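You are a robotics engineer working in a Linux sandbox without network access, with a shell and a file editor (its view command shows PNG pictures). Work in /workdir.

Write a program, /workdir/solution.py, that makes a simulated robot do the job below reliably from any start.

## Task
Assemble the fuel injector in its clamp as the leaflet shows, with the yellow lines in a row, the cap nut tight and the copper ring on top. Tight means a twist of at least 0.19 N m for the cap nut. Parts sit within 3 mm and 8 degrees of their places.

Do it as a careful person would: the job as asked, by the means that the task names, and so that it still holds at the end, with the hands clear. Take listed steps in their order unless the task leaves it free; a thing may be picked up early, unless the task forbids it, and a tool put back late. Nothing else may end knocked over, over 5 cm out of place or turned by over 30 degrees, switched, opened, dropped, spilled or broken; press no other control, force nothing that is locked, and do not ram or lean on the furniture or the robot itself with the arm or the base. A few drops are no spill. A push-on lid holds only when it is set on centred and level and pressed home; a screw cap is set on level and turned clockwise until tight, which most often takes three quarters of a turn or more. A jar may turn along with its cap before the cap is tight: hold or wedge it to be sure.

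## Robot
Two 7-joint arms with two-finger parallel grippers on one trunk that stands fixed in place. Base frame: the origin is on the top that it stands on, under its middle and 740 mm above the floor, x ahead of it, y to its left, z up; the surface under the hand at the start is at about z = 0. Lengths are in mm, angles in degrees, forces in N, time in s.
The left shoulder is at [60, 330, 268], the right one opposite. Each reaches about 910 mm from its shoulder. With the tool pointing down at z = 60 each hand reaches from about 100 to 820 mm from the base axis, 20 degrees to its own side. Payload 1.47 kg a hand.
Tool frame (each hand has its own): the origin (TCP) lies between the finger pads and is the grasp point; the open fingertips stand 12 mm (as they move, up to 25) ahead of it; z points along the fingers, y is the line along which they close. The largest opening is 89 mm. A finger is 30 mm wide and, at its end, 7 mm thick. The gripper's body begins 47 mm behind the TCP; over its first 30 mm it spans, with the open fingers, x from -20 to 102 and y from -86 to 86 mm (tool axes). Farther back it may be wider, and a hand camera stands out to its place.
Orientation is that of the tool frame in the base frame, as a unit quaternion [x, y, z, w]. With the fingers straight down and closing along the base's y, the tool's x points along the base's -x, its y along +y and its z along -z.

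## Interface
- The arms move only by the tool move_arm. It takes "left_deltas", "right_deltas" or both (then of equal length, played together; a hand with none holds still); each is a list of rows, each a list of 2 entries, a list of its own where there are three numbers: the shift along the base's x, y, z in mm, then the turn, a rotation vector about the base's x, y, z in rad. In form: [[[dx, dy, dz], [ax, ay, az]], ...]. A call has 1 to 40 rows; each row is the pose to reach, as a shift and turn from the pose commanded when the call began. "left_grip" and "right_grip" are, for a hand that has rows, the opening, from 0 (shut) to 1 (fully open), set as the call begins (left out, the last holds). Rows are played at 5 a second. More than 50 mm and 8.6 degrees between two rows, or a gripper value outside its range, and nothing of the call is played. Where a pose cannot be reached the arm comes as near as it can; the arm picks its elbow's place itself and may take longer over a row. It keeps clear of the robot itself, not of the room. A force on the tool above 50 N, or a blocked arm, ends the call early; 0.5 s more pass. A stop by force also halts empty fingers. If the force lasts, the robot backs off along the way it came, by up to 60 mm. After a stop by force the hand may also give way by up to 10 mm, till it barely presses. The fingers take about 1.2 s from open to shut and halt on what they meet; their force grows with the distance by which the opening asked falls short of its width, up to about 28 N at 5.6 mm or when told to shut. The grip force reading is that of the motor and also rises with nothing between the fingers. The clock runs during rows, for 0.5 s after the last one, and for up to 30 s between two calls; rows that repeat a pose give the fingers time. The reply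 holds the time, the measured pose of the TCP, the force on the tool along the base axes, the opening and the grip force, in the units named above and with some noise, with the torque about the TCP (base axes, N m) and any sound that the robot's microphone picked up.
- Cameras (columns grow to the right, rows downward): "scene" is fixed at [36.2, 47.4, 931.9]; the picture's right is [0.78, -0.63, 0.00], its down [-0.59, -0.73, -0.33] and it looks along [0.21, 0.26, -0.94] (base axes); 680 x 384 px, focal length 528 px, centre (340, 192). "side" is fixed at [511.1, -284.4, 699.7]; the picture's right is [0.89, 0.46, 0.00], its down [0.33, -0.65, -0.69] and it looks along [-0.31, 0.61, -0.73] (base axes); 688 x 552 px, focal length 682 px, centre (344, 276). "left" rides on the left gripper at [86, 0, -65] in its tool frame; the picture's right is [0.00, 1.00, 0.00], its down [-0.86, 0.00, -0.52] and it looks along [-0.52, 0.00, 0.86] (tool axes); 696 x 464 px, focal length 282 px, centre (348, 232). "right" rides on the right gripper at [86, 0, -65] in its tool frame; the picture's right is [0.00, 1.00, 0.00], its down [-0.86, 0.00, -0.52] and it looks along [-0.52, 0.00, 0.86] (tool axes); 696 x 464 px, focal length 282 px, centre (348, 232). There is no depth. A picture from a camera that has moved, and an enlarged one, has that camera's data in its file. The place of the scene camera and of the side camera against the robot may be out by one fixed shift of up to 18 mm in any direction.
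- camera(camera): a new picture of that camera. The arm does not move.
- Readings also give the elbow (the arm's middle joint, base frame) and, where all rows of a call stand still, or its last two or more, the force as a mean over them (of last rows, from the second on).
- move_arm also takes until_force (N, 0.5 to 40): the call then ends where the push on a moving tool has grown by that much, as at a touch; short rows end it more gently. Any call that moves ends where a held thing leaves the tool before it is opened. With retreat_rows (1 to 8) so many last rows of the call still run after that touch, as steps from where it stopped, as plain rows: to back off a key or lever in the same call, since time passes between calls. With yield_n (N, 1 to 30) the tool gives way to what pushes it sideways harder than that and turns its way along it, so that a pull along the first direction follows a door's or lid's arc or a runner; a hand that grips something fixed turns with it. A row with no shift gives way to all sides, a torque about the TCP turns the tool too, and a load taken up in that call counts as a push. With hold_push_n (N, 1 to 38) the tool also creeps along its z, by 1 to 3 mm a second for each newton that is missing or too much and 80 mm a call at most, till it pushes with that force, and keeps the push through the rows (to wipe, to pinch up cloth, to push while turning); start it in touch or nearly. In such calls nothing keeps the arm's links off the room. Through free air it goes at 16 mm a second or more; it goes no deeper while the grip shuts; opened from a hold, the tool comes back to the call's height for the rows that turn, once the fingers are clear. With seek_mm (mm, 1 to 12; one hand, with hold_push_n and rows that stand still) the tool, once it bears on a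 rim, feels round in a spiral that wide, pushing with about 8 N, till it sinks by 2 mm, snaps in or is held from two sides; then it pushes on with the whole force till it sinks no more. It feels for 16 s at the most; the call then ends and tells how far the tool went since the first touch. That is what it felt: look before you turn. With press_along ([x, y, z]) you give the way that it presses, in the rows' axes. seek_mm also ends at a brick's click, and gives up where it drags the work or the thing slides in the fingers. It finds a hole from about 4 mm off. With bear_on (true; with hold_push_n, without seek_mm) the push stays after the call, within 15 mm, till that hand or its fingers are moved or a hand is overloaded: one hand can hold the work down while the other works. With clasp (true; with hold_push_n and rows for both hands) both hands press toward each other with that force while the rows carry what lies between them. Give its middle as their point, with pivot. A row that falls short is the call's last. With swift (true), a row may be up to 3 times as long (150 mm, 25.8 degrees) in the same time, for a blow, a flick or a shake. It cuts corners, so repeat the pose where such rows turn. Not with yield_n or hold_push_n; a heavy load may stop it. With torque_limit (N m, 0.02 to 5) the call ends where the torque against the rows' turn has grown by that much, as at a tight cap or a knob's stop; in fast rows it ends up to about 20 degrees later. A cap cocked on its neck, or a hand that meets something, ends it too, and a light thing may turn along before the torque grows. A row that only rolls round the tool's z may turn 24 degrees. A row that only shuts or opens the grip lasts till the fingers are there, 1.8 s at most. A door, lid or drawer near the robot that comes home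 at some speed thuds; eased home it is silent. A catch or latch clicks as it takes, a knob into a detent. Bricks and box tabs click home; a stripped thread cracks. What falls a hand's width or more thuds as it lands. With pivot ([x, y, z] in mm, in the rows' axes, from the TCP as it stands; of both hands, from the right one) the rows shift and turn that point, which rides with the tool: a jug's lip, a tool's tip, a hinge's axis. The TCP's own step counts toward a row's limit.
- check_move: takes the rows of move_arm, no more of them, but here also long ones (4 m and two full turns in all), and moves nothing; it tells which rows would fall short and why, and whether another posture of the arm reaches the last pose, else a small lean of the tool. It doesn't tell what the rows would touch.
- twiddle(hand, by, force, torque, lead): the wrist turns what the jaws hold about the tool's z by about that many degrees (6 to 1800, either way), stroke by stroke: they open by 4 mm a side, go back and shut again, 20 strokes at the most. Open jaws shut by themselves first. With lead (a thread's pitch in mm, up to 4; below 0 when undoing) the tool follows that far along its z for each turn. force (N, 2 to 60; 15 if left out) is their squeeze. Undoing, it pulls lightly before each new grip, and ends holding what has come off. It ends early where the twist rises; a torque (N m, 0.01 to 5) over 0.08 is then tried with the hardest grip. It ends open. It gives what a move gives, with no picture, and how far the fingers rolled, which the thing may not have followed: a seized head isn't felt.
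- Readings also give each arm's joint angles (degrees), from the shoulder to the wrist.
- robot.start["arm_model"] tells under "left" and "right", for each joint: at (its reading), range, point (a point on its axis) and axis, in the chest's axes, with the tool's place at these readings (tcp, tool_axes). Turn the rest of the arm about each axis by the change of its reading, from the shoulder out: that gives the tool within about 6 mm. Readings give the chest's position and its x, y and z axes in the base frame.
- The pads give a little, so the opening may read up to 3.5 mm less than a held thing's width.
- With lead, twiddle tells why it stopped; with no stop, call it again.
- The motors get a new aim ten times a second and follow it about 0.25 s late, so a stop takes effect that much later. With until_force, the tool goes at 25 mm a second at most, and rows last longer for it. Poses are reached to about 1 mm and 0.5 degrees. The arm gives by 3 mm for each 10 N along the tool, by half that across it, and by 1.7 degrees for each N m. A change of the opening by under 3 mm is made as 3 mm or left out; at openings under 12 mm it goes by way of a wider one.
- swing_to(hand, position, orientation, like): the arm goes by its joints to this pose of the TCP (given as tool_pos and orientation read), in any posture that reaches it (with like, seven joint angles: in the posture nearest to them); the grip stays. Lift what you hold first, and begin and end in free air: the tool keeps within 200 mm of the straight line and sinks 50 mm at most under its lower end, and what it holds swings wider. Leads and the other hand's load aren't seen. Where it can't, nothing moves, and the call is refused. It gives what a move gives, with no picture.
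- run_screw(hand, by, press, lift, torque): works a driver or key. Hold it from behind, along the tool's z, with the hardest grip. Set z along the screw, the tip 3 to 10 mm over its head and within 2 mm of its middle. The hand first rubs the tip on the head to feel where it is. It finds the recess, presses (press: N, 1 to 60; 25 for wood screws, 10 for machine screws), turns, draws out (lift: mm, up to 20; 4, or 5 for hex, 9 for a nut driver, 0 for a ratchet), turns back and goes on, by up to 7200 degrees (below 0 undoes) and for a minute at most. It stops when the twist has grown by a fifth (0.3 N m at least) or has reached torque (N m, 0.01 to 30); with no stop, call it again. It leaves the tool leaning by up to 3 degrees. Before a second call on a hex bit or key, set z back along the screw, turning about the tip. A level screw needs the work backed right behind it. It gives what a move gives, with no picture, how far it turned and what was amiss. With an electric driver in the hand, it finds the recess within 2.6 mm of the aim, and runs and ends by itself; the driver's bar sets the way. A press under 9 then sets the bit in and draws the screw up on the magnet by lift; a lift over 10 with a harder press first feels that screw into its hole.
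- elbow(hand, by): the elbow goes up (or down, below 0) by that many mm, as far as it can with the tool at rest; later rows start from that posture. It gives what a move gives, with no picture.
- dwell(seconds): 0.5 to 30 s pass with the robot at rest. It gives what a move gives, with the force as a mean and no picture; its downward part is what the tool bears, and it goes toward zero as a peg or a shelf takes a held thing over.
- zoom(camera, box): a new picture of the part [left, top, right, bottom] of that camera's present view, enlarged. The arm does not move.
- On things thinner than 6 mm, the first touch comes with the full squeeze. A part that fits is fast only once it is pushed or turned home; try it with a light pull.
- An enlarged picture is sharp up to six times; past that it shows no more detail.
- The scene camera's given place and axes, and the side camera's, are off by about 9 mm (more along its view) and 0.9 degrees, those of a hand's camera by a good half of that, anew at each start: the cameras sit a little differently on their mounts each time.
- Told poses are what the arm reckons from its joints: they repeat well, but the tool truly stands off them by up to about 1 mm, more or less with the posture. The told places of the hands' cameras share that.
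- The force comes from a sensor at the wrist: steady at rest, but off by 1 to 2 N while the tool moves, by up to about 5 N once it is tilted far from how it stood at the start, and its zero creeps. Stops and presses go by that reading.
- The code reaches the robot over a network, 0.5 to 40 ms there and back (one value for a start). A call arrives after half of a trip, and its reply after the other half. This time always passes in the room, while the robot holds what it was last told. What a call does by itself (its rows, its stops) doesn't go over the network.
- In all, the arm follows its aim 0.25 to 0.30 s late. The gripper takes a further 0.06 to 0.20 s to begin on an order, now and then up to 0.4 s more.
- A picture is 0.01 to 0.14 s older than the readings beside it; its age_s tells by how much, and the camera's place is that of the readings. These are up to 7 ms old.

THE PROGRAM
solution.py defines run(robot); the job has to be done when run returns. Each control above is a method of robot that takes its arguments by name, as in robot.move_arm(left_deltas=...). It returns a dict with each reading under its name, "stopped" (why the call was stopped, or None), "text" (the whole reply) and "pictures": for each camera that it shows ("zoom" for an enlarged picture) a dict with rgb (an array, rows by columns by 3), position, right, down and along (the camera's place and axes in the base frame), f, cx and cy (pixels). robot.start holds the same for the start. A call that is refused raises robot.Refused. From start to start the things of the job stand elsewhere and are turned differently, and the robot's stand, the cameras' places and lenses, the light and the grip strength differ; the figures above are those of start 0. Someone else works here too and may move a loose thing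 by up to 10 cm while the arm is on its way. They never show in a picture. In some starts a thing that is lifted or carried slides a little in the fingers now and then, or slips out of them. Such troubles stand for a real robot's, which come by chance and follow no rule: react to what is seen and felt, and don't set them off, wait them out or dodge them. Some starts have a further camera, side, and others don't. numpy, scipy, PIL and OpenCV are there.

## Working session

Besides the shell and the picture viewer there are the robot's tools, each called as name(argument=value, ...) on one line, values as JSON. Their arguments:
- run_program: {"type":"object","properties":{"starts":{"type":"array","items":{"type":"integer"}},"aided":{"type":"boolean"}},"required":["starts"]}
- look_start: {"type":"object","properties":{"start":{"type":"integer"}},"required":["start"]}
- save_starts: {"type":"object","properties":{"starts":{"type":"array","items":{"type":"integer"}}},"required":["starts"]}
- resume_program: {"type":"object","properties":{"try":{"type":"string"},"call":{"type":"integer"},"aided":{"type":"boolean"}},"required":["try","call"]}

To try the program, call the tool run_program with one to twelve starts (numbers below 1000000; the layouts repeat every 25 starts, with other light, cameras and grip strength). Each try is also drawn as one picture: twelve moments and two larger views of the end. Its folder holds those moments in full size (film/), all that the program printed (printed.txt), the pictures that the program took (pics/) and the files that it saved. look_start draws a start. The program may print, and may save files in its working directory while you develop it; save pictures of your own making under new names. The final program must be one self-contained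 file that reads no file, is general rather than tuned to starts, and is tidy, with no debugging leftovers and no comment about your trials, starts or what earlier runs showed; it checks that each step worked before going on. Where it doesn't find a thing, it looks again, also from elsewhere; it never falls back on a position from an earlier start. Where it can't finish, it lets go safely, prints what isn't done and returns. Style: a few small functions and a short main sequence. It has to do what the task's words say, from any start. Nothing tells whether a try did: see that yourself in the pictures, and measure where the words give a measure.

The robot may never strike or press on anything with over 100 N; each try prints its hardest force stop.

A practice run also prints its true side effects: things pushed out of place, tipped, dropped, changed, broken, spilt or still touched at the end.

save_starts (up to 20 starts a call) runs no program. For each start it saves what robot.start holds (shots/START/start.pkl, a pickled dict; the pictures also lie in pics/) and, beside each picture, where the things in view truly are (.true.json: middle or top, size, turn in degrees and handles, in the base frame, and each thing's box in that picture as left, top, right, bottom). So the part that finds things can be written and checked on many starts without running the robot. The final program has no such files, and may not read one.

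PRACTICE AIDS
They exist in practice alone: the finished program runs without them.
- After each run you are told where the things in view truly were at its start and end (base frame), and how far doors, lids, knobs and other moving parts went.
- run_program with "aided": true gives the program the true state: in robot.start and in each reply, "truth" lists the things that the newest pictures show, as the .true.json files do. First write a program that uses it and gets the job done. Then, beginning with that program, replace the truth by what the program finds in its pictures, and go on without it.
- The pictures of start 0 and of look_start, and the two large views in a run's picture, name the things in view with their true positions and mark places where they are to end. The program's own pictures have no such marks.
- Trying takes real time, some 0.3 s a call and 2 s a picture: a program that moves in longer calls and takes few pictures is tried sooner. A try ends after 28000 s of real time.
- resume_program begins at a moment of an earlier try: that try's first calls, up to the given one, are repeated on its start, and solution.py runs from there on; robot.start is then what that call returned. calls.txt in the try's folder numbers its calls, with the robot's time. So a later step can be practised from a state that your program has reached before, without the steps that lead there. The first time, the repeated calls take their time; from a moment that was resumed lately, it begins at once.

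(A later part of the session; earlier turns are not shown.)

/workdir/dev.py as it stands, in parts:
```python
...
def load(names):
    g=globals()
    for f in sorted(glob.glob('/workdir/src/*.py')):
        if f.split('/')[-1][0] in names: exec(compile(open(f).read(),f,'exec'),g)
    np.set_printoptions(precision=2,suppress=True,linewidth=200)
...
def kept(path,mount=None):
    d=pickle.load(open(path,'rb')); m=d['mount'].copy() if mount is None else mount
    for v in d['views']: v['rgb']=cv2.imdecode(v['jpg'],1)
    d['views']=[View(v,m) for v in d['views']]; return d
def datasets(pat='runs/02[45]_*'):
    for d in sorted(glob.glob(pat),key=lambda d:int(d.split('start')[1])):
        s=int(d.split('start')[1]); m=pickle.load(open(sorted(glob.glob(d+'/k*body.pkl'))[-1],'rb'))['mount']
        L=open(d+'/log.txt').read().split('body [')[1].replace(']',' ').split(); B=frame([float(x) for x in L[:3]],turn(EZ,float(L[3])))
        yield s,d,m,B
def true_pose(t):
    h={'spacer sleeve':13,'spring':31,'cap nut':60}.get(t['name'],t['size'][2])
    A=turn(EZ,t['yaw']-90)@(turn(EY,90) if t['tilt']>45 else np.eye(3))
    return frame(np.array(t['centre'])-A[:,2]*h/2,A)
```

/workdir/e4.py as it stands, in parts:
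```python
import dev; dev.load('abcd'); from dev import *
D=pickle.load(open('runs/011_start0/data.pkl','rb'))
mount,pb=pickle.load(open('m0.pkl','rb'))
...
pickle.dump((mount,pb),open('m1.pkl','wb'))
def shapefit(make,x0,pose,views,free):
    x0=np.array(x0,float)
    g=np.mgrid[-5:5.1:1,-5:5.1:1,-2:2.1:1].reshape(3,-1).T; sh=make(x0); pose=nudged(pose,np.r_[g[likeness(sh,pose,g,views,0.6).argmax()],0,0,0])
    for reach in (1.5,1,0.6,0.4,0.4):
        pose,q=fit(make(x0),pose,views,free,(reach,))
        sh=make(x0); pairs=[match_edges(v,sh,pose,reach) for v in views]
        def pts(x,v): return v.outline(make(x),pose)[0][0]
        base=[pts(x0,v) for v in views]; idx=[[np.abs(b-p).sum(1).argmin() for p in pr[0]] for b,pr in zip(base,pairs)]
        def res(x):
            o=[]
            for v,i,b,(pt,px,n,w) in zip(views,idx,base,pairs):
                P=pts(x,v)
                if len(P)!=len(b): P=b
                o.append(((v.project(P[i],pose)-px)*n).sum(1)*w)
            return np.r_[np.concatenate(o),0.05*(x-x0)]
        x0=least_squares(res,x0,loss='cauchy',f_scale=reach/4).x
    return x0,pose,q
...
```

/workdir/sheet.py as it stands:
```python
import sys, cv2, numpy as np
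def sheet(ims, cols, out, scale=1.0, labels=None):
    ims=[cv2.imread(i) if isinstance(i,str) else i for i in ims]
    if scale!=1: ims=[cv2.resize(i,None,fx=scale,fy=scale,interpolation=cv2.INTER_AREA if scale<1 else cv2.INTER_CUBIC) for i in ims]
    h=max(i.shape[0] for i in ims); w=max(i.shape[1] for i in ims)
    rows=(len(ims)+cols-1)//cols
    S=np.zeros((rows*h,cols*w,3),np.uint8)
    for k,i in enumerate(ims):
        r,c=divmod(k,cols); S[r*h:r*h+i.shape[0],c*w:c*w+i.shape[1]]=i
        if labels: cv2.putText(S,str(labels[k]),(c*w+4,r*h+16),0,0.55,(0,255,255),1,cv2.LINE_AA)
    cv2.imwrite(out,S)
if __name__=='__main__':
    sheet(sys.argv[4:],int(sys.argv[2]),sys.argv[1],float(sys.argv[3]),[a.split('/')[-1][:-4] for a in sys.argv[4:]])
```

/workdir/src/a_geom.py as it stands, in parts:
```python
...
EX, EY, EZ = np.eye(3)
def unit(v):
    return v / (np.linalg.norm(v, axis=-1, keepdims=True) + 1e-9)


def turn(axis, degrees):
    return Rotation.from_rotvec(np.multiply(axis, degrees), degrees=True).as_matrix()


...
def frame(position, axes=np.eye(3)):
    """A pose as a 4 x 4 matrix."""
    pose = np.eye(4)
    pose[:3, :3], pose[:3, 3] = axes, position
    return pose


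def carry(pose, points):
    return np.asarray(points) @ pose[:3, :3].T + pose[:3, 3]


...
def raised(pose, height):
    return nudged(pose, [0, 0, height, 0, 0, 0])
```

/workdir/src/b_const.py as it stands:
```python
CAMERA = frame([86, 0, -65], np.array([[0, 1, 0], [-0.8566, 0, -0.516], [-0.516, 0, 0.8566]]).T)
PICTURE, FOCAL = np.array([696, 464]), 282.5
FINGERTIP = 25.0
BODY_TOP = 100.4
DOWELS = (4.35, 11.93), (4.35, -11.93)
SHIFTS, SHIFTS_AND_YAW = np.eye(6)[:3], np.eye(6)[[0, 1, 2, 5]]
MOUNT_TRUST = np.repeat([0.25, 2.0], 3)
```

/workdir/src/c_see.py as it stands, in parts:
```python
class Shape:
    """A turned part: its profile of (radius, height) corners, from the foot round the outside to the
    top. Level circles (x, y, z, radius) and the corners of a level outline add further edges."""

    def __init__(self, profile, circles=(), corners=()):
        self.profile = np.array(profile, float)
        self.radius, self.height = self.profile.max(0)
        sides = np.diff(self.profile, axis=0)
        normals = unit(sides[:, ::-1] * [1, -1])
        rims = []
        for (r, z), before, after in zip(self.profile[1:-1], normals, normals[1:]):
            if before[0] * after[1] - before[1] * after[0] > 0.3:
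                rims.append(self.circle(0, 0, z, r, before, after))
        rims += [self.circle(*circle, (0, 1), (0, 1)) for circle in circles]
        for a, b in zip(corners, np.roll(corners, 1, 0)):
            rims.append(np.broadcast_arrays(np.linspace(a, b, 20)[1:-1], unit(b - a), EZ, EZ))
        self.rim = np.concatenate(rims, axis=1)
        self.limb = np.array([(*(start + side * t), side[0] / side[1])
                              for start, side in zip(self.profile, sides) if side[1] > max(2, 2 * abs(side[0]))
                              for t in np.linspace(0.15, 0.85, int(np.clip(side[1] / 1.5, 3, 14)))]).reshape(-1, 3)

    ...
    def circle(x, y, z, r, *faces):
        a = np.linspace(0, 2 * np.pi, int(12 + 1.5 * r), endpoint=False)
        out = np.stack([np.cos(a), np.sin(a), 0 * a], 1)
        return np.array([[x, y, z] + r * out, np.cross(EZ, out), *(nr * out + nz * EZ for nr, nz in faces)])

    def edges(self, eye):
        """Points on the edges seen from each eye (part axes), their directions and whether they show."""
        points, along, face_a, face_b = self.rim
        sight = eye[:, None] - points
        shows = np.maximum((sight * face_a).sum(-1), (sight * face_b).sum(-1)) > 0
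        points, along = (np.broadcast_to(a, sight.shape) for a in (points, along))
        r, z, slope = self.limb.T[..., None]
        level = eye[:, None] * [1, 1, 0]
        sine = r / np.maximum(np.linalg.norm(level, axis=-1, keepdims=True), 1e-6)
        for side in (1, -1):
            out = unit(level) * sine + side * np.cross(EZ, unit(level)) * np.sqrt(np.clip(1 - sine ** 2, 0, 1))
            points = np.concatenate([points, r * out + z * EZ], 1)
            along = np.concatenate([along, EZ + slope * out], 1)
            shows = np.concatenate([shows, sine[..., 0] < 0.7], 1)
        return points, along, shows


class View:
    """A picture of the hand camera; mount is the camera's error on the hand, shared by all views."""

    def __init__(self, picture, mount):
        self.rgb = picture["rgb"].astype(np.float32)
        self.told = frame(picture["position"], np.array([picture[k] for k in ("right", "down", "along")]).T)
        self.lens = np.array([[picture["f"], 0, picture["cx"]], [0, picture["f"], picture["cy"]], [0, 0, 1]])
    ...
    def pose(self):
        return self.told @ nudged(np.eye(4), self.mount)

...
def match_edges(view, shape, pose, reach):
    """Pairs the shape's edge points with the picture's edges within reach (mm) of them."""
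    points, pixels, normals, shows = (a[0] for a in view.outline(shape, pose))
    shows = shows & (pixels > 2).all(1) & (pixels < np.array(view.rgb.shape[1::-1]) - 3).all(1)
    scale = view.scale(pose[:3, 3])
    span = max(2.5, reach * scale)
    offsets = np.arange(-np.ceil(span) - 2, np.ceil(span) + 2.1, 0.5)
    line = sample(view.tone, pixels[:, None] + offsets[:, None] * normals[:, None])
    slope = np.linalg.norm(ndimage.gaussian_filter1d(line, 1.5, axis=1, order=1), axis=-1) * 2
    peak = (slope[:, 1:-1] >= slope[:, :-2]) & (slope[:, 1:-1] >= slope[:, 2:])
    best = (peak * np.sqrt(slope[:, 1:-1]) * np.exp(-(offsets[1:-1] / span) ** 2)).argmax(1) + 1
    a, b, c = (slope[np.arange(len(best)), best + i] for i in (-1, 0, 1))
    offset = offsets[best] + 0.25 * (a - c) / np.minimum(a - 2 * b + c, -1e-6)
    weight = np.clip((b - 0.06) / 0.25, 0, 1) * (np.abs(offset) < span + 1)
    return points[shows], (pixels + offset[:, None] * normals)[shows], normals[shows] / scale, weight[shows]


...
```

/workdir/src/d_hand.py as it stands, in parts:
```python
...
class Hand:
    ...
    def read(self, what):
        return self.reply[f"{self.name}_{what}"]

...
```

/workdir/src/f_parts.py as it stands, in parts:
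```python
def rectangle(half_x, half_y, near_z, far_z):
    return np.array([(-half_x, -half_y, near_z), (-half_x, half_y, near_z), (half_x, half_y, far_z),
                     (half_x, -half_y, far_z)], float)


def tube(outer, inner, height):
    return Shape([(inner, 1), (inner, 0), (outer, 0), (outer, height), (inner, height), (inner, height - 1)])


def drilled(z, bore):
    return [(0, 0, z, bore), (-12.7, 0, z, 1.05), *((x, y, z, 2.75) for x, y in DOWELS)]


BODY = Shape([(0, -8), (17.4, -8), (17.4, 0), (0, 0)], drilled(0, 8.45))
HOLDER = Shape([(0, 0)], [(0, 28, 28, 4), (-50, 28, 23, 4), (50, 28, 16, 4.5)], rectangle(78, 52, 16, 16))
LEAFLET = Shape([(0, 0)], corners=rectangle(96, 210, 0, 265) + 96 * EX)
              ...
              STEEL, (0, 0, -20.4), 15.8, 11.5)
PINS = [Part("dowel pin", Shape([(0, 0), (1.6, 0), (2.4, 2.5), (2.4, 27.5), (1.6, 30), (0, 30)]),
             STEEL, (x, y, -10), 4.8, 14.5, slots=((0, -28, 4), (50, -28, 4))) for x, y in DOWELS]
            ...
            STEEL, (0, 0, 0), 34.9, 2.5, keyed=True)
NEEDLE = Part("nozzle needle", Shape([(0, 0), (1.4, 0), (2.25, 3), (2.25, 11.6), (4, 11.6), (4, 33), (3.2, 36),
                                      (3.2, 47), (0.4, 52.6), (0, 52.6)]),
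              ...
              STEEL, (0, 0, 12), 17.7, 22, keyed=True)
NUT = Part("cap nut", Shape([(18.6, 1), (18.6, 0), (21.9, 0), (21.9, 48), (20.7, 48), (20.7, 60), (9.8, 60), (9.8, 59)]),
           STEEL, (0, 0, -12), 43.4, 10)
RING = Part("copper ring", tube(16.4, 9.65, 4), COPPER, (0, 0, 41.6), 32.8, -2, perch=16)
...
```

View /workdir/v/a.png

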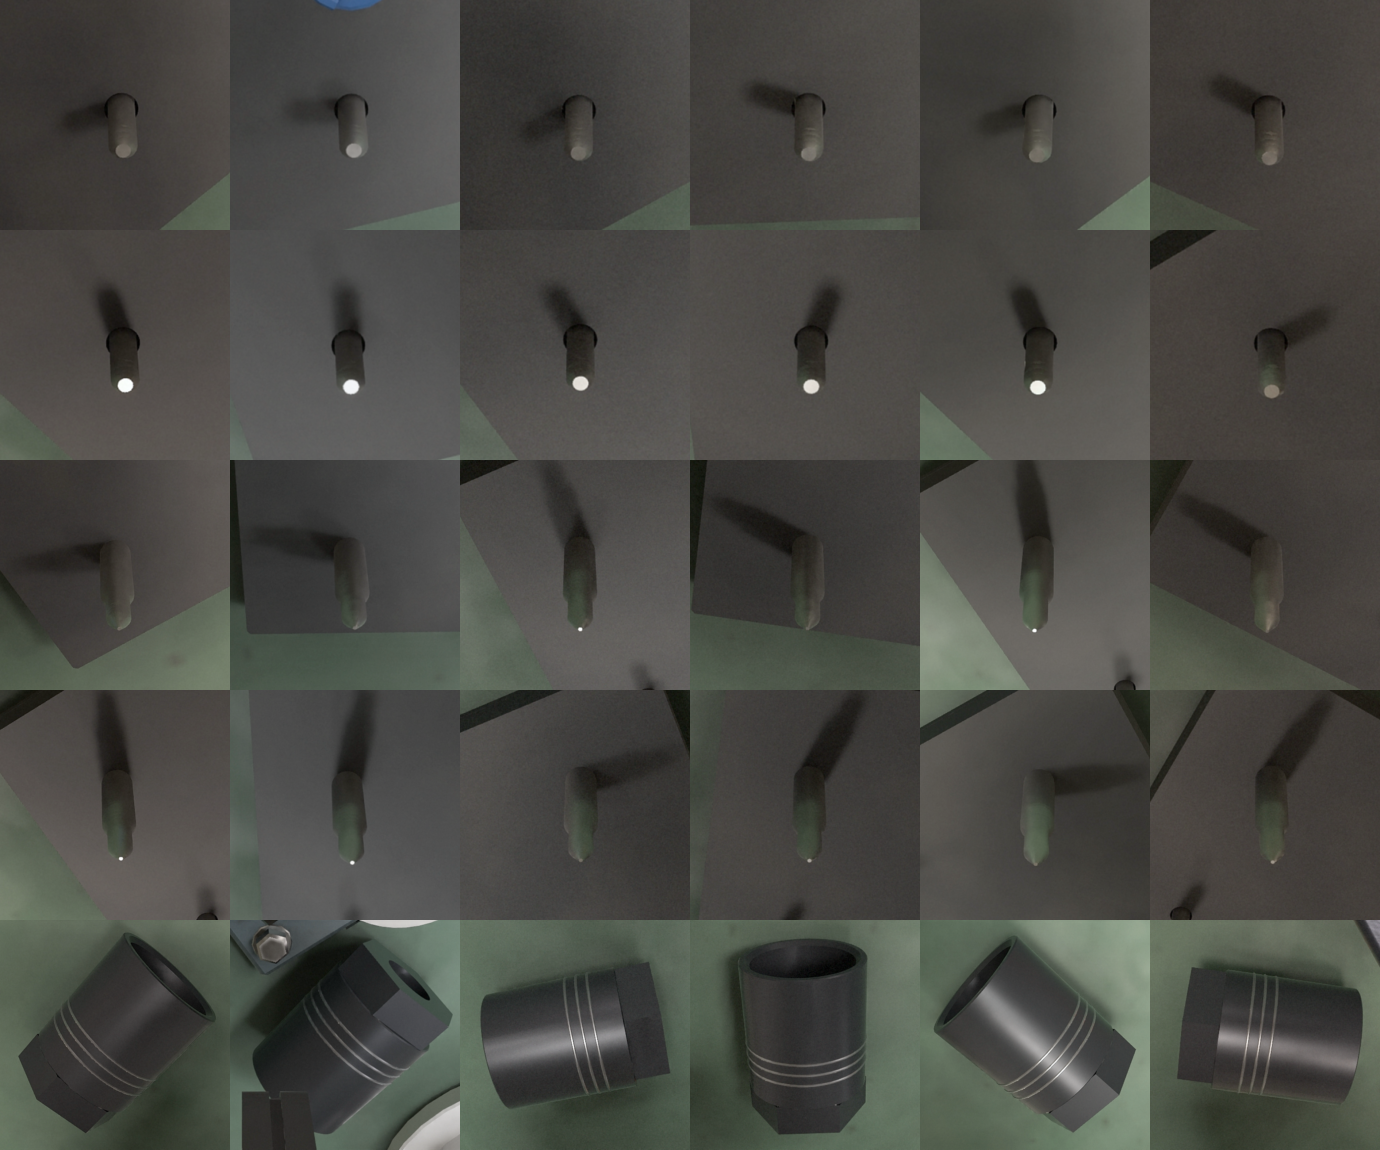

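```bash
cd /workdir && python - <<'EOF'
s=open('src/c_see.py').read()
s=s.replace("Level circles (x, y, z, radius) and the corners of a level outline add further edges.","Circles (x, y, z, radius, facing) and the corners of a flat outline add further edges.")
s=s.replace("rims += [self.circle(*circle, (0, 1), (0, 1)) for circle in circles]","rims += [self.circle(*circle, circle[-1]) for circle in circles]")
s=s.replace('''        return points, along, shows

''','''        return points, along, shows

    def hides(self, points, eye):
        """Which of the points the part itself hides from the eye."""
        ray = points[:, None] + unit(eye - points)[:, None] * np.arange(1, 50, 1.5)[:, None]
        radius = np.interp(ray[..., 2], self.profile[:, 1], self.profile[:, 0], left=0, right=0)
        return (np.hypot(ray[..., 0], ray[..., 1]) < radius - 0.3).any(1)

''',1)
s=s.replace('''    shows = shows & (pixels > 2)''','''    shows = shows & ~shape.hides(points, carry(np.linalg.inv(pose), view.pose[:3, 3]))
    shows &= (pixels > 2)''')
open('src/c_see.py','w').write(s)
s=open('src/f_parts.py').read()
s=s.replace("Shape([(inner, 1), (inner, 0), (outer, 0), (outer, height), (inner, height), (inner, height - 1)])","Shape([(0, 0), (outer, 0), (outer, height), (0, height)], [(0, 0, 0, inner, DOWN), (0, 0, height, inner, UP)])")
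s=s.replace("[(0, 0, z, bore), (-12.7, 0, z, 1.05), *((x, y, z, 2.75) for","[(0, 0, z, bore, UP), (-12.7, 0, z, 1.05, UP), *((x, y, z, 2.75, UP) for")
s=s.replace("[(0, 28, 28, 4), (-50, 28, 23, 4), (50, 28, 16, 4.5)]","[(0, 28, 28, 4, UP), (-50, 28, 23, 4, UP), (50, 28, 16, 4.5, UP)]")
s=s.replace('''Shape([(18.6, 1), (18.6, 0), (21.9, 0), (21.9, 48), (20.7, 48), (20.7, 60), (9.8, 60), (9.8, 59)]),
''','''Shape([(0, 0), (21.9, 0), (21.9, 48), (20.7, 60), (0, 60)],
                            [(0, 0, 0, 18.6, DOWN), (0, 0, 60, 9.8, UP), *((0, 0, z, 21.8, OUT) for z in (33, 37, 41))]),
''')
open('src/f_parts.py','w').write(s)
open('src/b_const.py','a').write("UP, DOWN, OUT = (0, 1), (0, -1), (1, 0)\n")
EOF
cat > e8.py <<'EOF'
import dev; dev.load('abcdefg'); from dev import *
src=open('e4.py').read(); exec(src[src.index('def shapefit'):src.index('F3=')])
for s,d,m,B in list(datasets())[:4]:
    D=kept(glob.glob(d+f'/k*cap-nut.pkl')[0],m)
    x,p,q=shapefit(lambda x:Shape([(0,0),(x[0],0),(x[0],48),(20.7,60),(0,60)],[(0,0,0,x[1],DOWN),(0,0,60,x[2],UP)]+[(0,0,z,21.8,OUT) for z in x[3:]]),[21.9,18.6,9.8,33,37,41],true_pose(D['truth']['cap nut'][0]),D['views'],SHIFTS_AND_YAW); print('nut',x,q,p[:3,3])
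    D=kept(glob.glob(d+f'/k*needle.pkl')[0],m)
    x,p,q=shapefit(lambda x:Shape([(0,11.6),(x[0],11.6),(x[0],34),(x[1],36),(x[1],47),(.45,52.6),(0,52.6)]),[4,3.2],raised(true_pose(D['truth']['nozzle needle'][0]),0),D['views'],SHIFTS); print('needle',x,q,p[:3,3])
    D=kept(glob.glob(d+f'/k*pin.pkl')[0],m)
    x,p,q=shapefit(lambda x:Shape([(x[0],12),(x[0],27.5),(x[1],30),(0,30)],[(0,0,x[3],x[2],UP)]),[2.4,1.4,3,12],true_pose(D['truth']['dowel pin'][0]),D['views'],SHIFTS); print('pin',x,q,p[:3,3])
D=pickle.load(open('runs/011_start0/data.pkl','rb')); mount,pb=pickle.load(open('m1.pkl','rb'))
print(shapefit(lambda x:Shape([(0,0)],[(0,28,x[0],x[1],UP),(-50,28,x[2],x[3],UP),(50,28,16,x[4],UP),(x[7],x[8],34,1.3,UP),(x[7]+50,x[8],34,1.3,UP)],rectangle(x[5],x[6],16,16)),[28,4,23,4,4.5,78,52,0,-28],frame([321,377,0],turn(EZ,-80.5)),[View(d[0],mount) for d in D['pins']],SHIFTS_AND_YAW))
EOF
python e8.py
```

```text
nut [21.66 18.67  9.34 33.28 37.25 40.84] 0.6352357320099256 [79.86 99.83 22.78]
needle [4.   2.92] 0.7631578947368421 [285.56 421.98   5.29]
pin [ 2.53  1.33  3.04 12.14] 0.8484848484848485 [293.45 372.62   4.33]
nut [21.83 18.67  9.34 33.03 37.04 41.05] 0.511166253101737 [169.89 393.72  22.54]
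needle [4.03 2.85] 0.828125 [290.74 579.61   5.24]
pin [ 2.5   1.35  3.14 11.86] 0.8872180451127819 [296.9  479.84   4.49]
nut [21.78 18.02  9.8  33.03 37.02 41.02] 0.6807909604519774 [181.01 -90.26  23.08]
needle [4.   2.83] 0.8691099476439791 [364.33 395.03   4.75]
pin [ 2.49  1.36  3.12 11.95] 0.7615384615384615 [355.79 345.67   4.2 ]
nut [21.96 18.52  9.8  32.96 36.95 40.93] 0.7053824362606232 [309.05 211.1   22.42]
needle [4.01 2.86] 0.8670212765957447 [211.25 654.26   4.67]
pin [ 2.55  1.33  3.16 12.19] 0.8153846153846154 [229.29 556.06   4.12]
(array([ 27.48,   4.48,  21.2 ,   4.33,   4.46,  77.81,  51.9 ,  -0.2 , -27.9 ]), array([[  0.17,   0.99,   0.  , 320.27],
       [ -0.99,   0.17,   0.  , 376.78],
       [  0.  ,   0.  ,   1.  ,  -0.15],
       [  0.  ,   0.  ,   0.  ,   1.  ]]), 0.7696969696969697)
```

```bash
cd /workdir && ls && wc -l src/*.py
```

```text
dev.py
devhook.py
devlib.py
e1.py
e2.py
e3.py
e4.py
e5.py
e6.py
e7.py
e8.py
k1.py
k2.py
kin.py
lg
m0.pkl
m1.pkl
pics
runs
sheet.py
shots
show.py
solution.py
src
start0
t.py
tl.py
v
   45 src/a_geom.py
    8 src/b_const.py
  194 src/c_see.py
   99 src/d_hand.py
   78 src/e_map.py
   58 src/f_parts.py
   79 src/g_site.py
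  561 total
```

```bash
cd /workdir && cat src/a_geom.py src/b_const.py src/c_see.py src/d_hand.py
```

```text
from dataclasses import dataclass

import cv2
import numpy as np
from scipy import ndimage
from scipy.optimize import least_squares
from scipy.spatial.transform import Rotation

EX, EY, EZ = np.eye(3)


def unit(v):
    return v / (np.linalg.norm(v, axis=-1, keepdims=True) + 1e-9)


def turn(axis, degrees):
    return Rotation.from_rotvec(np.multiply(axis, degrees), degrees=True).as_matrix()


def heading(v):
    return np.degrees(np.arctan2(v[1], v[0]))


def wrap(degrees):
    return (degrees + 180) % 360 - 180


def frame(position, axes=np.eye(3)):
    """A pose as a 4 x 4 matrix."""
    pose = np.eye(4)
    pose[:3, :3], pose[:3, 3] = axes, position
    return pose


def carry(pose, points):
    return np.asarray(points) @ pose[:3, :3].T + pose[:3, 3]


def nudged(pose, step):
    """The pose shifted by step[:3] (mm) and turned by step[3:] (degrees), both in the outer axes."""
    return frame(pose[:3, 3] + step[:3], turn(np.asarray(step[3:], float), 1) @ pose[:3, :3])


def raised(pose, height):
    return nudged(pose, [0, 0, height, 0, 0, 0])
CAMERA = frame([86, 0, -65], np.array([[0, 1, 0], [-0.8566, 0, -0.516], [-0.516, 0, 0.8566]]).T)
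PICTURE, FOCAL = np.array([696, 464]), 282.5
FINGERTIP = 25.0
BODY_TOP = 100.4
DOWELS = (4.35, 11.93), (4.35, -11.93)
SHIFTS, SHIFTS_AND_YAW = np.eye(6)[:3], np.eye(6)[[0, 1, 2, 5]]
MOUNT_TRUST = np.repeat([0.25, 2.0], 3)
UP, DOWN, OUT = (0, 1), (0, -1), (1, 0)
class Shape:
    """A turned part: its profile of (radius, height) corners, from the foot round the outside to the
    top. Circles (x, y, z, radius, facing) and the corners of a flat outline add further edges."""

    def __init__(self, profile, circles=(), corners=()):
        self.profile = np.array(profile, float)
        self.radius, self.height = self.profile.max(0)
        sides = np.diff(self.profile, axis=0)
        normals = unit(sides[:, ::-1] * [1, -1])
        rims = []
        for (r, z), before, after in zip(self.profile[1:-1], normals, normals[1:]):
            if before[0] * after[1] - before[1] * after[0] > 0.3:
                rims.append(self.circle(0, 0, z, r, before, after))
        rims += [self.circle(*circle, circle[-1]) for circle in circles]
        for a, b in zip(corners, np.roll(corners, 1, 0)):
            rims.append(np.broadcast_arrays(np.linspace(a, b, 20)[1:-1], unit(b - a), EZ, EZ))
        self.rim = np.concatenate(rims, axis=1)
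        self.limb = np.array([(*(start + side * t), side[0] / side[1])
                              for start, side in zip(self.profile, sides) if side[1] > max(2, 2 * abs(side[0]))
                              for t in np.linspace(0.15, 0.85, int(np.clip(side[1] / 1.5, 3, 14)))]).reshape(-1, 3)

    @staticmethod
    def circle(x, y, z, r, *faces):
        a = np.linspace(0, 2 * np.pi, int(12 + 1.5 * r), endpoint=False)
        out = np.stack([np.cos(a), np.sin(a), 0 * a], 1)
        return np.array([[x, y, z] + r * out, np.cross(EZ, out), *(nr * out + nz * EZ for nr, nz in faces)])

    def edges(self, eye):
        """Points on the edges seen from each eye (part axes), their directions and whether they show."""
        points, along, face_a, face_b = self.rim
        sight = eye[:, None] - points
        shows = np.maximum((sight * face_a).sum(-1), (sight * face_b).sum(-1)) > 0
        points, along = (np.broadcast_to(a, sight.shape) for a in (points, along))
        r, z, slope = self.limb.T[..., None]
        level = eye[:, None] * [1, 1, 0]
        sine = r / np.maximum(np.linalg.norm(level, axis=-1, keepdims=True), 1e-6)
        for side in (1, -1):
            out = unit(level) * sine + side * np.cross(EZ, unit(level)) * np.sqrt(np.clip(1 - sine ** 2, 0, 1))
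            points = np.concatenate([points, r * out + z * EZ], 1)
            along = np.concatenate([along, EZ + slope * out], 1)
            shows = np.concatenate([shows, sine[..., 0] < 0.7], 1)
        return points, along, shows

    def hides(self, points, eye):
        """Which of the points the part itself hides from the eye."""
        ray = points[:, None] + unit(eye - points)[:, None] * np.arange(1, 50, 1.5)[:, None]
        radius = np.interp(ray[..., 2], self.profile[:, 1], self.profile[:, 0], left=0, right=0)
        return (np.hypot(ray[..., 0], ray[..., 1]) < radius - 0.3).any(1)


class View:
    """A picture of the hand camera; mount is the camera's error on the hand, shared by all views."""

    def __init__(self, picture, mount):
        self.rgb = picture["rgb"].astype(np.float32)
        self.told = frame(picture["position"], np.array([picture[k] for k in ("right", "down", "along")]).T)
        self.lens = np.array([[picture["f"], 0, picture["cx"]], [0, picture["f"], picture["cy"]], [0, 0, 1]])
        self.mount, self.blurs = mount, {}
        self.tone = cv2.GaussianBlur(np.sqrt(self.rgb + 4), (0, 0), 0.8)
        gx, gy = (cv2.Sobel(self.tone, -1, *d) / 8 for d in ((1, 0), (0, 1)))
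        doubled = np.dstack([(gx * gx - gy * gy).sum(-1), 2 * (gx * gy).sum(-1)])
        self.grain = doubled / (np.linalg.norm(doubled, axis=-1, keepdims=True) + 0.1)
        red, green, blue = np.moveaxis(2 * np.log(self.tone), -1, 0)
        self.colour = np.dstack([red - green, blue - green, green])

    @property
    def pose(self):
        return self.told @ nudged(np.eye(4), self.mount)

    def matrix(self, pose=np.eye(4)):
        return self.lens @ (np.linalg.inv(self.pose) @ pose)[:3]

    def project(self, points, pose=np.eye(4)):
        m = self.matrix(pose)
        q = points @ m[:, :3].T + m[:, 3]
        return q[..., :2] / np.maximum(q[..., 2:], 1) - 0.5

    def scale(self, point):
        """Pixels per mm at that point."""
        return self.lens[0, 0] / max(1.0, (point - self.pose[:3, 3]) @ self.pose[:3, 2])

    def blurred(self, sigma):
        sigma = round(2 * float(np.clip(sigma, 0.5, 12))) / 2
        if sigma not in self.blurs:
            self.blurs[sigma] = cv2.GaussianBlur(self.grain, (0, 0), sigma)
        return self.blurs[sigma]

    def outline(self, shape, pose, shifts=np.zeros((1, 3))):
        """The shape's edges at the pose, moved by each of the shifts: points, pixels, normals, weights."""
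        shifts = shifts @ pose[:3, :3]
        eye = carry(np.linalg.inv(pose), self.pose[:3, 3])
        points, along, shows = shape.edges(eye - shifts)
        points = points + shifts[:, None]
        pixels = self.project(points, pose)
        step = self.project(points + along, pose) - pixels
        return points, pixels, unit(step)[..., ::-1] * [1, -1], shows


def sample(image, pixels):
    """The image's values at the pixels (rows x columns x 2), zero outside it."""
    return cv2.remap(image, np.ascontiguousarray(pixels, np.float32), None, cv2.INTER_LINEAR)


def likeness(shape, pose, shifts, views, blur):
    """For each shift of the pose: how well the pictures' edges follow the shape, in the best views."""
    scores = []
    for view in views:
        _, pixels, normals, shows = view.outline(shape, pose, shifts)
        grain = sample(view.blurred(blur * view.lens[0, 0] / (view.pose[2, 3] - pose[2, 3] - shifts[0, 2])), pixels)
        nx, ny = np.moveaxis(normals, -1, 0)
        agree = grain[..., 0] * (nx * nx - ny * ny) + grain[..., 1] * 2 * nx * ny
        scores.append((agree * shows).sum(1) / np.maximum(shows.sum(1), 1))
    return np.sort(scores, axis=0)[-3:].mean(0)


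def search(shape, poses, shifts, views, blur, count=1):
    """The best few (score, pose) among the poses moved by each of the shifts, well apart from each other."""
    scores = np.array([np.concatenate([likeness(shape, pose, shifts[i:i + 2000], views, blur)
                                       for i in range(0, len(shifts), 2000)]) for pose in poses])
    found = []
    while len(found) < count and scores.max() > -1:
        i, j = np.unravel_index(scores.argmax(), scores.shape)
        found.append((scores[i, j], frame(shifts[j]) @ poses[i]))
        scores[:, np.linalg.norm(shifts - shifts[j], axis=1) < 15] = -1
    return found


def settle(shape, pose, views, span, yaws=(0,)):
    """The best pose within span mm of the given one, on its level, turned by one of the yaws."""
    shifts = lattice((-span, span, span / 8), (-span, span, span / 8), (0, 0, 1))
    return search(shape, [nudged(pose, [0, 0, 0, 0, 0, yaw]) for yaw in yaws], shifts, views, span / 14)[0][1]


def match_edges(view, shape, pose, reach):
    """Pairs the shape's edge points with the picture's edges within reach (mm) of them."""
    points, pixels, normals, shows = (a[0] for a in view.outline(shape, pose))
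    shows = shows & ~shape.hides(points, carry(np.linalg.inv(pose), view.pose[:3, 3]))
    shows &= (pixels > 2).all(1) & (pixels < np.array(view.rgb.shape[1::-1]) - 3).all(1)
    scale = view.scale(pose[:3, 3])
    span = max(2.5, reach * scale)
    offsets = np.arange(-np.ceil(span) - 2, np.ceil(span) + 2.1, 0.5)
    line = sample(view.tone, pixels[:, None] + offsets[:, None] * normals[:, None])
    slope = np.linalg.norm(ndimage.gaussian_filter1d(line, 1.5, axis=1, order=1), axis=-1) * 2
    peak = (slope[:, 1:-1] >= slope[:, :-2]) & (slope[:, 1:-1] >= slope[:, 2:])
    best = (peak * np.sqrt(slope[:, 1:-1]) * np.exp(-(offsets[1:-1] / span) ** 2)).argmax(1) + 1
    a, b, c = (slope[np.arange(len(best)), best + i] for i in (-1, 0, 1))
    offset = offsets[best] + 0.25 * (a - c) / np.minimum(a - 2 * b + c, -1e-6)
    weight = np.clip((b - 0.06) / 0.25, 0, 1) * (np.abs(offset) < span + 1)
    return points[shows], (pixels + offset[:, None] * normals)[shows], normals[shows] / scale, weight[shows]


def softened(errors, scale):
    """Errors far beyond the scale count for little."""
    return np.sign(errors) * scale * np.sqrt(np.log1p((errors / scale) ** 2))


def fit(shape, pose, views, free, reaches=(2, 1, 0.6, 0.4), with_mount=False):
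    """Moves the pose along the free steps till the shape's edges lie on those in the views; with_mount
    also moves the camera's mount. Gives the pose and the share of the edges that was found."""
    free, mount = np.array(free, float), views[0].mount
    for reach in reaches:
        pairs = [match_edges(view, shape, pose, reach) for view in views]
        weights = np.concatenate([p[3] for p in pairs])
        if weights.sum() < 6:
            return pose, 0.0

        def misses(x):
            if with_mount:
                mount[:] = x[len(free):]
            moved = nudged(pose, x[:len(free)] @ free)
            return np.concatenate([((view.project(points, moved) - pixels) * normals).sum(1)
                                   for view, (points, pixels, normals, _) in zip(views, pairs)])

        start = np.r_[np.zeros(len(free)), mount if with_mount else []]
        trust = np.r_[np.full(len(free), 0.01), MOUNT_TRUST][:len(start)]
        x = least_squares(lambda x: np.r_[softened(misses(x) * weights, reach / 4), trust * x], start, max_nfev=12).x
        errors, pose = misses(x), nudged(pose, x[:len(free)] @ free)
    return pose, float(np.mean((weights > 0.1) * (np.abs(errors) < 0.6 * reaches[-1])))


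def calibrate(shape, pose, views):
    """Finds the camera's mount and the pose of a shape whose height is known; gives what fit gives."""
    mount, position = views[0].mount, pose[:3, 3]
    middles = [view.project(settle(shape, pose, [view], 14)[:3, 3]) for view in views]

    def misses(x):
        mount[:] = x[2:]
        errors = [(view.project(position + [*x[:2], 0]) - middle) / view.scale(position)
                  for view, middle in zip(views, middles)]
        return np.r_[softened(np.ravel(errors), 3) * 3, MOUNT_TRUST * mount]

    x = least_squares(misses, np.zeros(8)).x
    pose = settle(shape, frame(position + [*x[:2], 0]), views, 3, range(0, 360, 6))
    return fit(shape, pose, views, np.eye(6)[[0, 1, 5]], with_mount=True)
class Trouble(Exception):
    """A step that did not go as planned."""


def tool_axes(side, lean=0.0):
    """Fingers down with the camera toward the heading side; lean tips them toward the camera."""
    return turn(EZ, side) @ turn(EY, -lean) @ np.diag([1.0, -1, -1])


def between(a, b):
    """The shift and turn that take pose a to pose b."""
    return np.r_[b[:3, 3] - a[:3, 3], Rotation.from_matrix(b[:3, :3] @ a[:3, :3].T).as_rotvec(degrees=True)]


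def steps(poses, shift, angle):
    """The poses after the first, with more put in so that no step is longer than shift or angle."""
    out = []
    for a, b in zip(poses, poses[1:]):
        way = between(a, b)
        n = int(max(np.linalg.norm(way[:3]) / shift, np.linalg.norm(way[3:]) / angle)) + 1
        out += [nudged(a, way * i / n) for i in range(1, n + 1)]
    return out


class Hand:
    """One arm: its readings, moves and camera."""

    def __init__(self, robot, name):
        self.robot, self.name, self.reply = robot, name, robot.start
        self.shoulder = np.add(robot.start["arm_model"][name]["point"][0], robot.start["chest position"])
        self.mount = np.zeros(6)
        self.aim = self.pose

    def read(self, what):
        return self.reply[f"{self.name}_{what}"]

    @property
    def pose(self):
        return frame(self.read("tool_pos"), Rotation.from_quat(self.read("orientation")).as_matrix())

    def around(self, bearing, radius, height, spin=0.0, lean=0.0):
        """A tool pose given about the arm's base; spin turns the camera away from straight outward."""
        position = self.shoulder * [1, 1, 0] + turn(EZ, bearing) @ [radius, 0, height]
        return frame(position, tool_axes(bearing + spin, lean))

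    def polar(self, pose):
        """The arguments of around that give this pose."""
        out = pose[:3, 3] - self.shoulder
        return np.array([heading(out), np.hypot(*out[:2]), pose[2, 3], wrap(heading(pose[:3, 1]) + 90 - heading(out)),
                         heading([-pose[2, 2], pose[2, 0]])])

    def rows(self, poses):
        ways = [between(self.aim, pose) for pose in poses]
        return {f"{self.name}_deltas": [[w[:3].tolist(), np.radians(w[3:]).tolist()] for w in ways]}

    def play(self, poses, **options):
        """One call of move_arm; true if the last pose was reached."""
        self.reply = self.robot.move_arm(**self.rows(poses), **options)
        miss = between(self.pose, poses[-1])
        reached = not self.reply["stopped"] and np.linalg.norm(miss[:3]) < 3 and np.linalg.norm(miss[3:]) < 2
        self.aim = poses[-1] if reached else self.pose
        return reached

    def move(self, *poses, pace=40, **options):
        """Goes straight through the poses; true if it got to the last."""
        way = steps([self.aim, *poses], pace, 8)
        return all(self.play(way[i:i + 20], **options) for i in range(0, len(way), 20))

    def can_reach(self, poses):
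        stride = len(poses) // 40 + 1
        return not self.robot.check_move(**self.rows(poses[::-stride][::-1]))[f"{self.name} hand would fall short"]

    def cramped(self, pose, points):
        """By how many mm the wrist or the hand's points are too near the arm's own shoulder and base."""
        x, y, z = carry(np.linalg.inv(pose), self.shoulder)
        nearest = np.hypot(*(carry(pose, points) - self.shoulder)[:, :2].T).min()
        return max(0, 112 - np.hypot(np.hypot(x, y) - 76, z + 247), 76 - nearest, abs(self.polar(pose)[3]) - 160)

    def grip(self, width):
        self.play([self.aim], **{f"{self.name}_grip": min(1.0, width / 89)})
        return self.read("gripper_width")

    def swing(self, pose):
        """Goes by the joints to the pose, with the elbow up and the wrist unwound."""
        bearing, _, _, spin, _ = self.polar(pose) * (1 if self.name == "left" else -1)
        like = [-bearing, -30, 0, 145, 0, 60, spin]
        self.reply = self.robot.swing_to(hand=self.name, position=pose[:3, 3].tolist(), like=like,
                                         orientation=Rotation.from_matrix(pose[:3, :3]).as_quat().tolist())
        self.aim = self.pose

    def look(self, point=None, width=0.0):
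        """A picture: the whole view, or about width mm around the point."""
        if point is None:
            return View(self.robot.camera(camera=self.name)["pictures"][self.name], self.mount)
        seen = carry(np.linalg.inv(self.pose @ CAMERA @ nudged(np.eye(4), self.mount)), point)
        half = PICTURE / 2 * np.clip(width * FOCAL / seen[2] / PICTURE[1], 1 / 6, 1)
        middle = np.clip(PICTURE / 2 + FOCAL * seen[:2] / seen[2], half, PICTURE - half)
        box = np.rint(np.r_[middle - half, middle + half]).astype(int).tolist()
        return View(self.robot.zoom(camera=self.name, box=box)["pictures"]["zoom"], self.mount)
```

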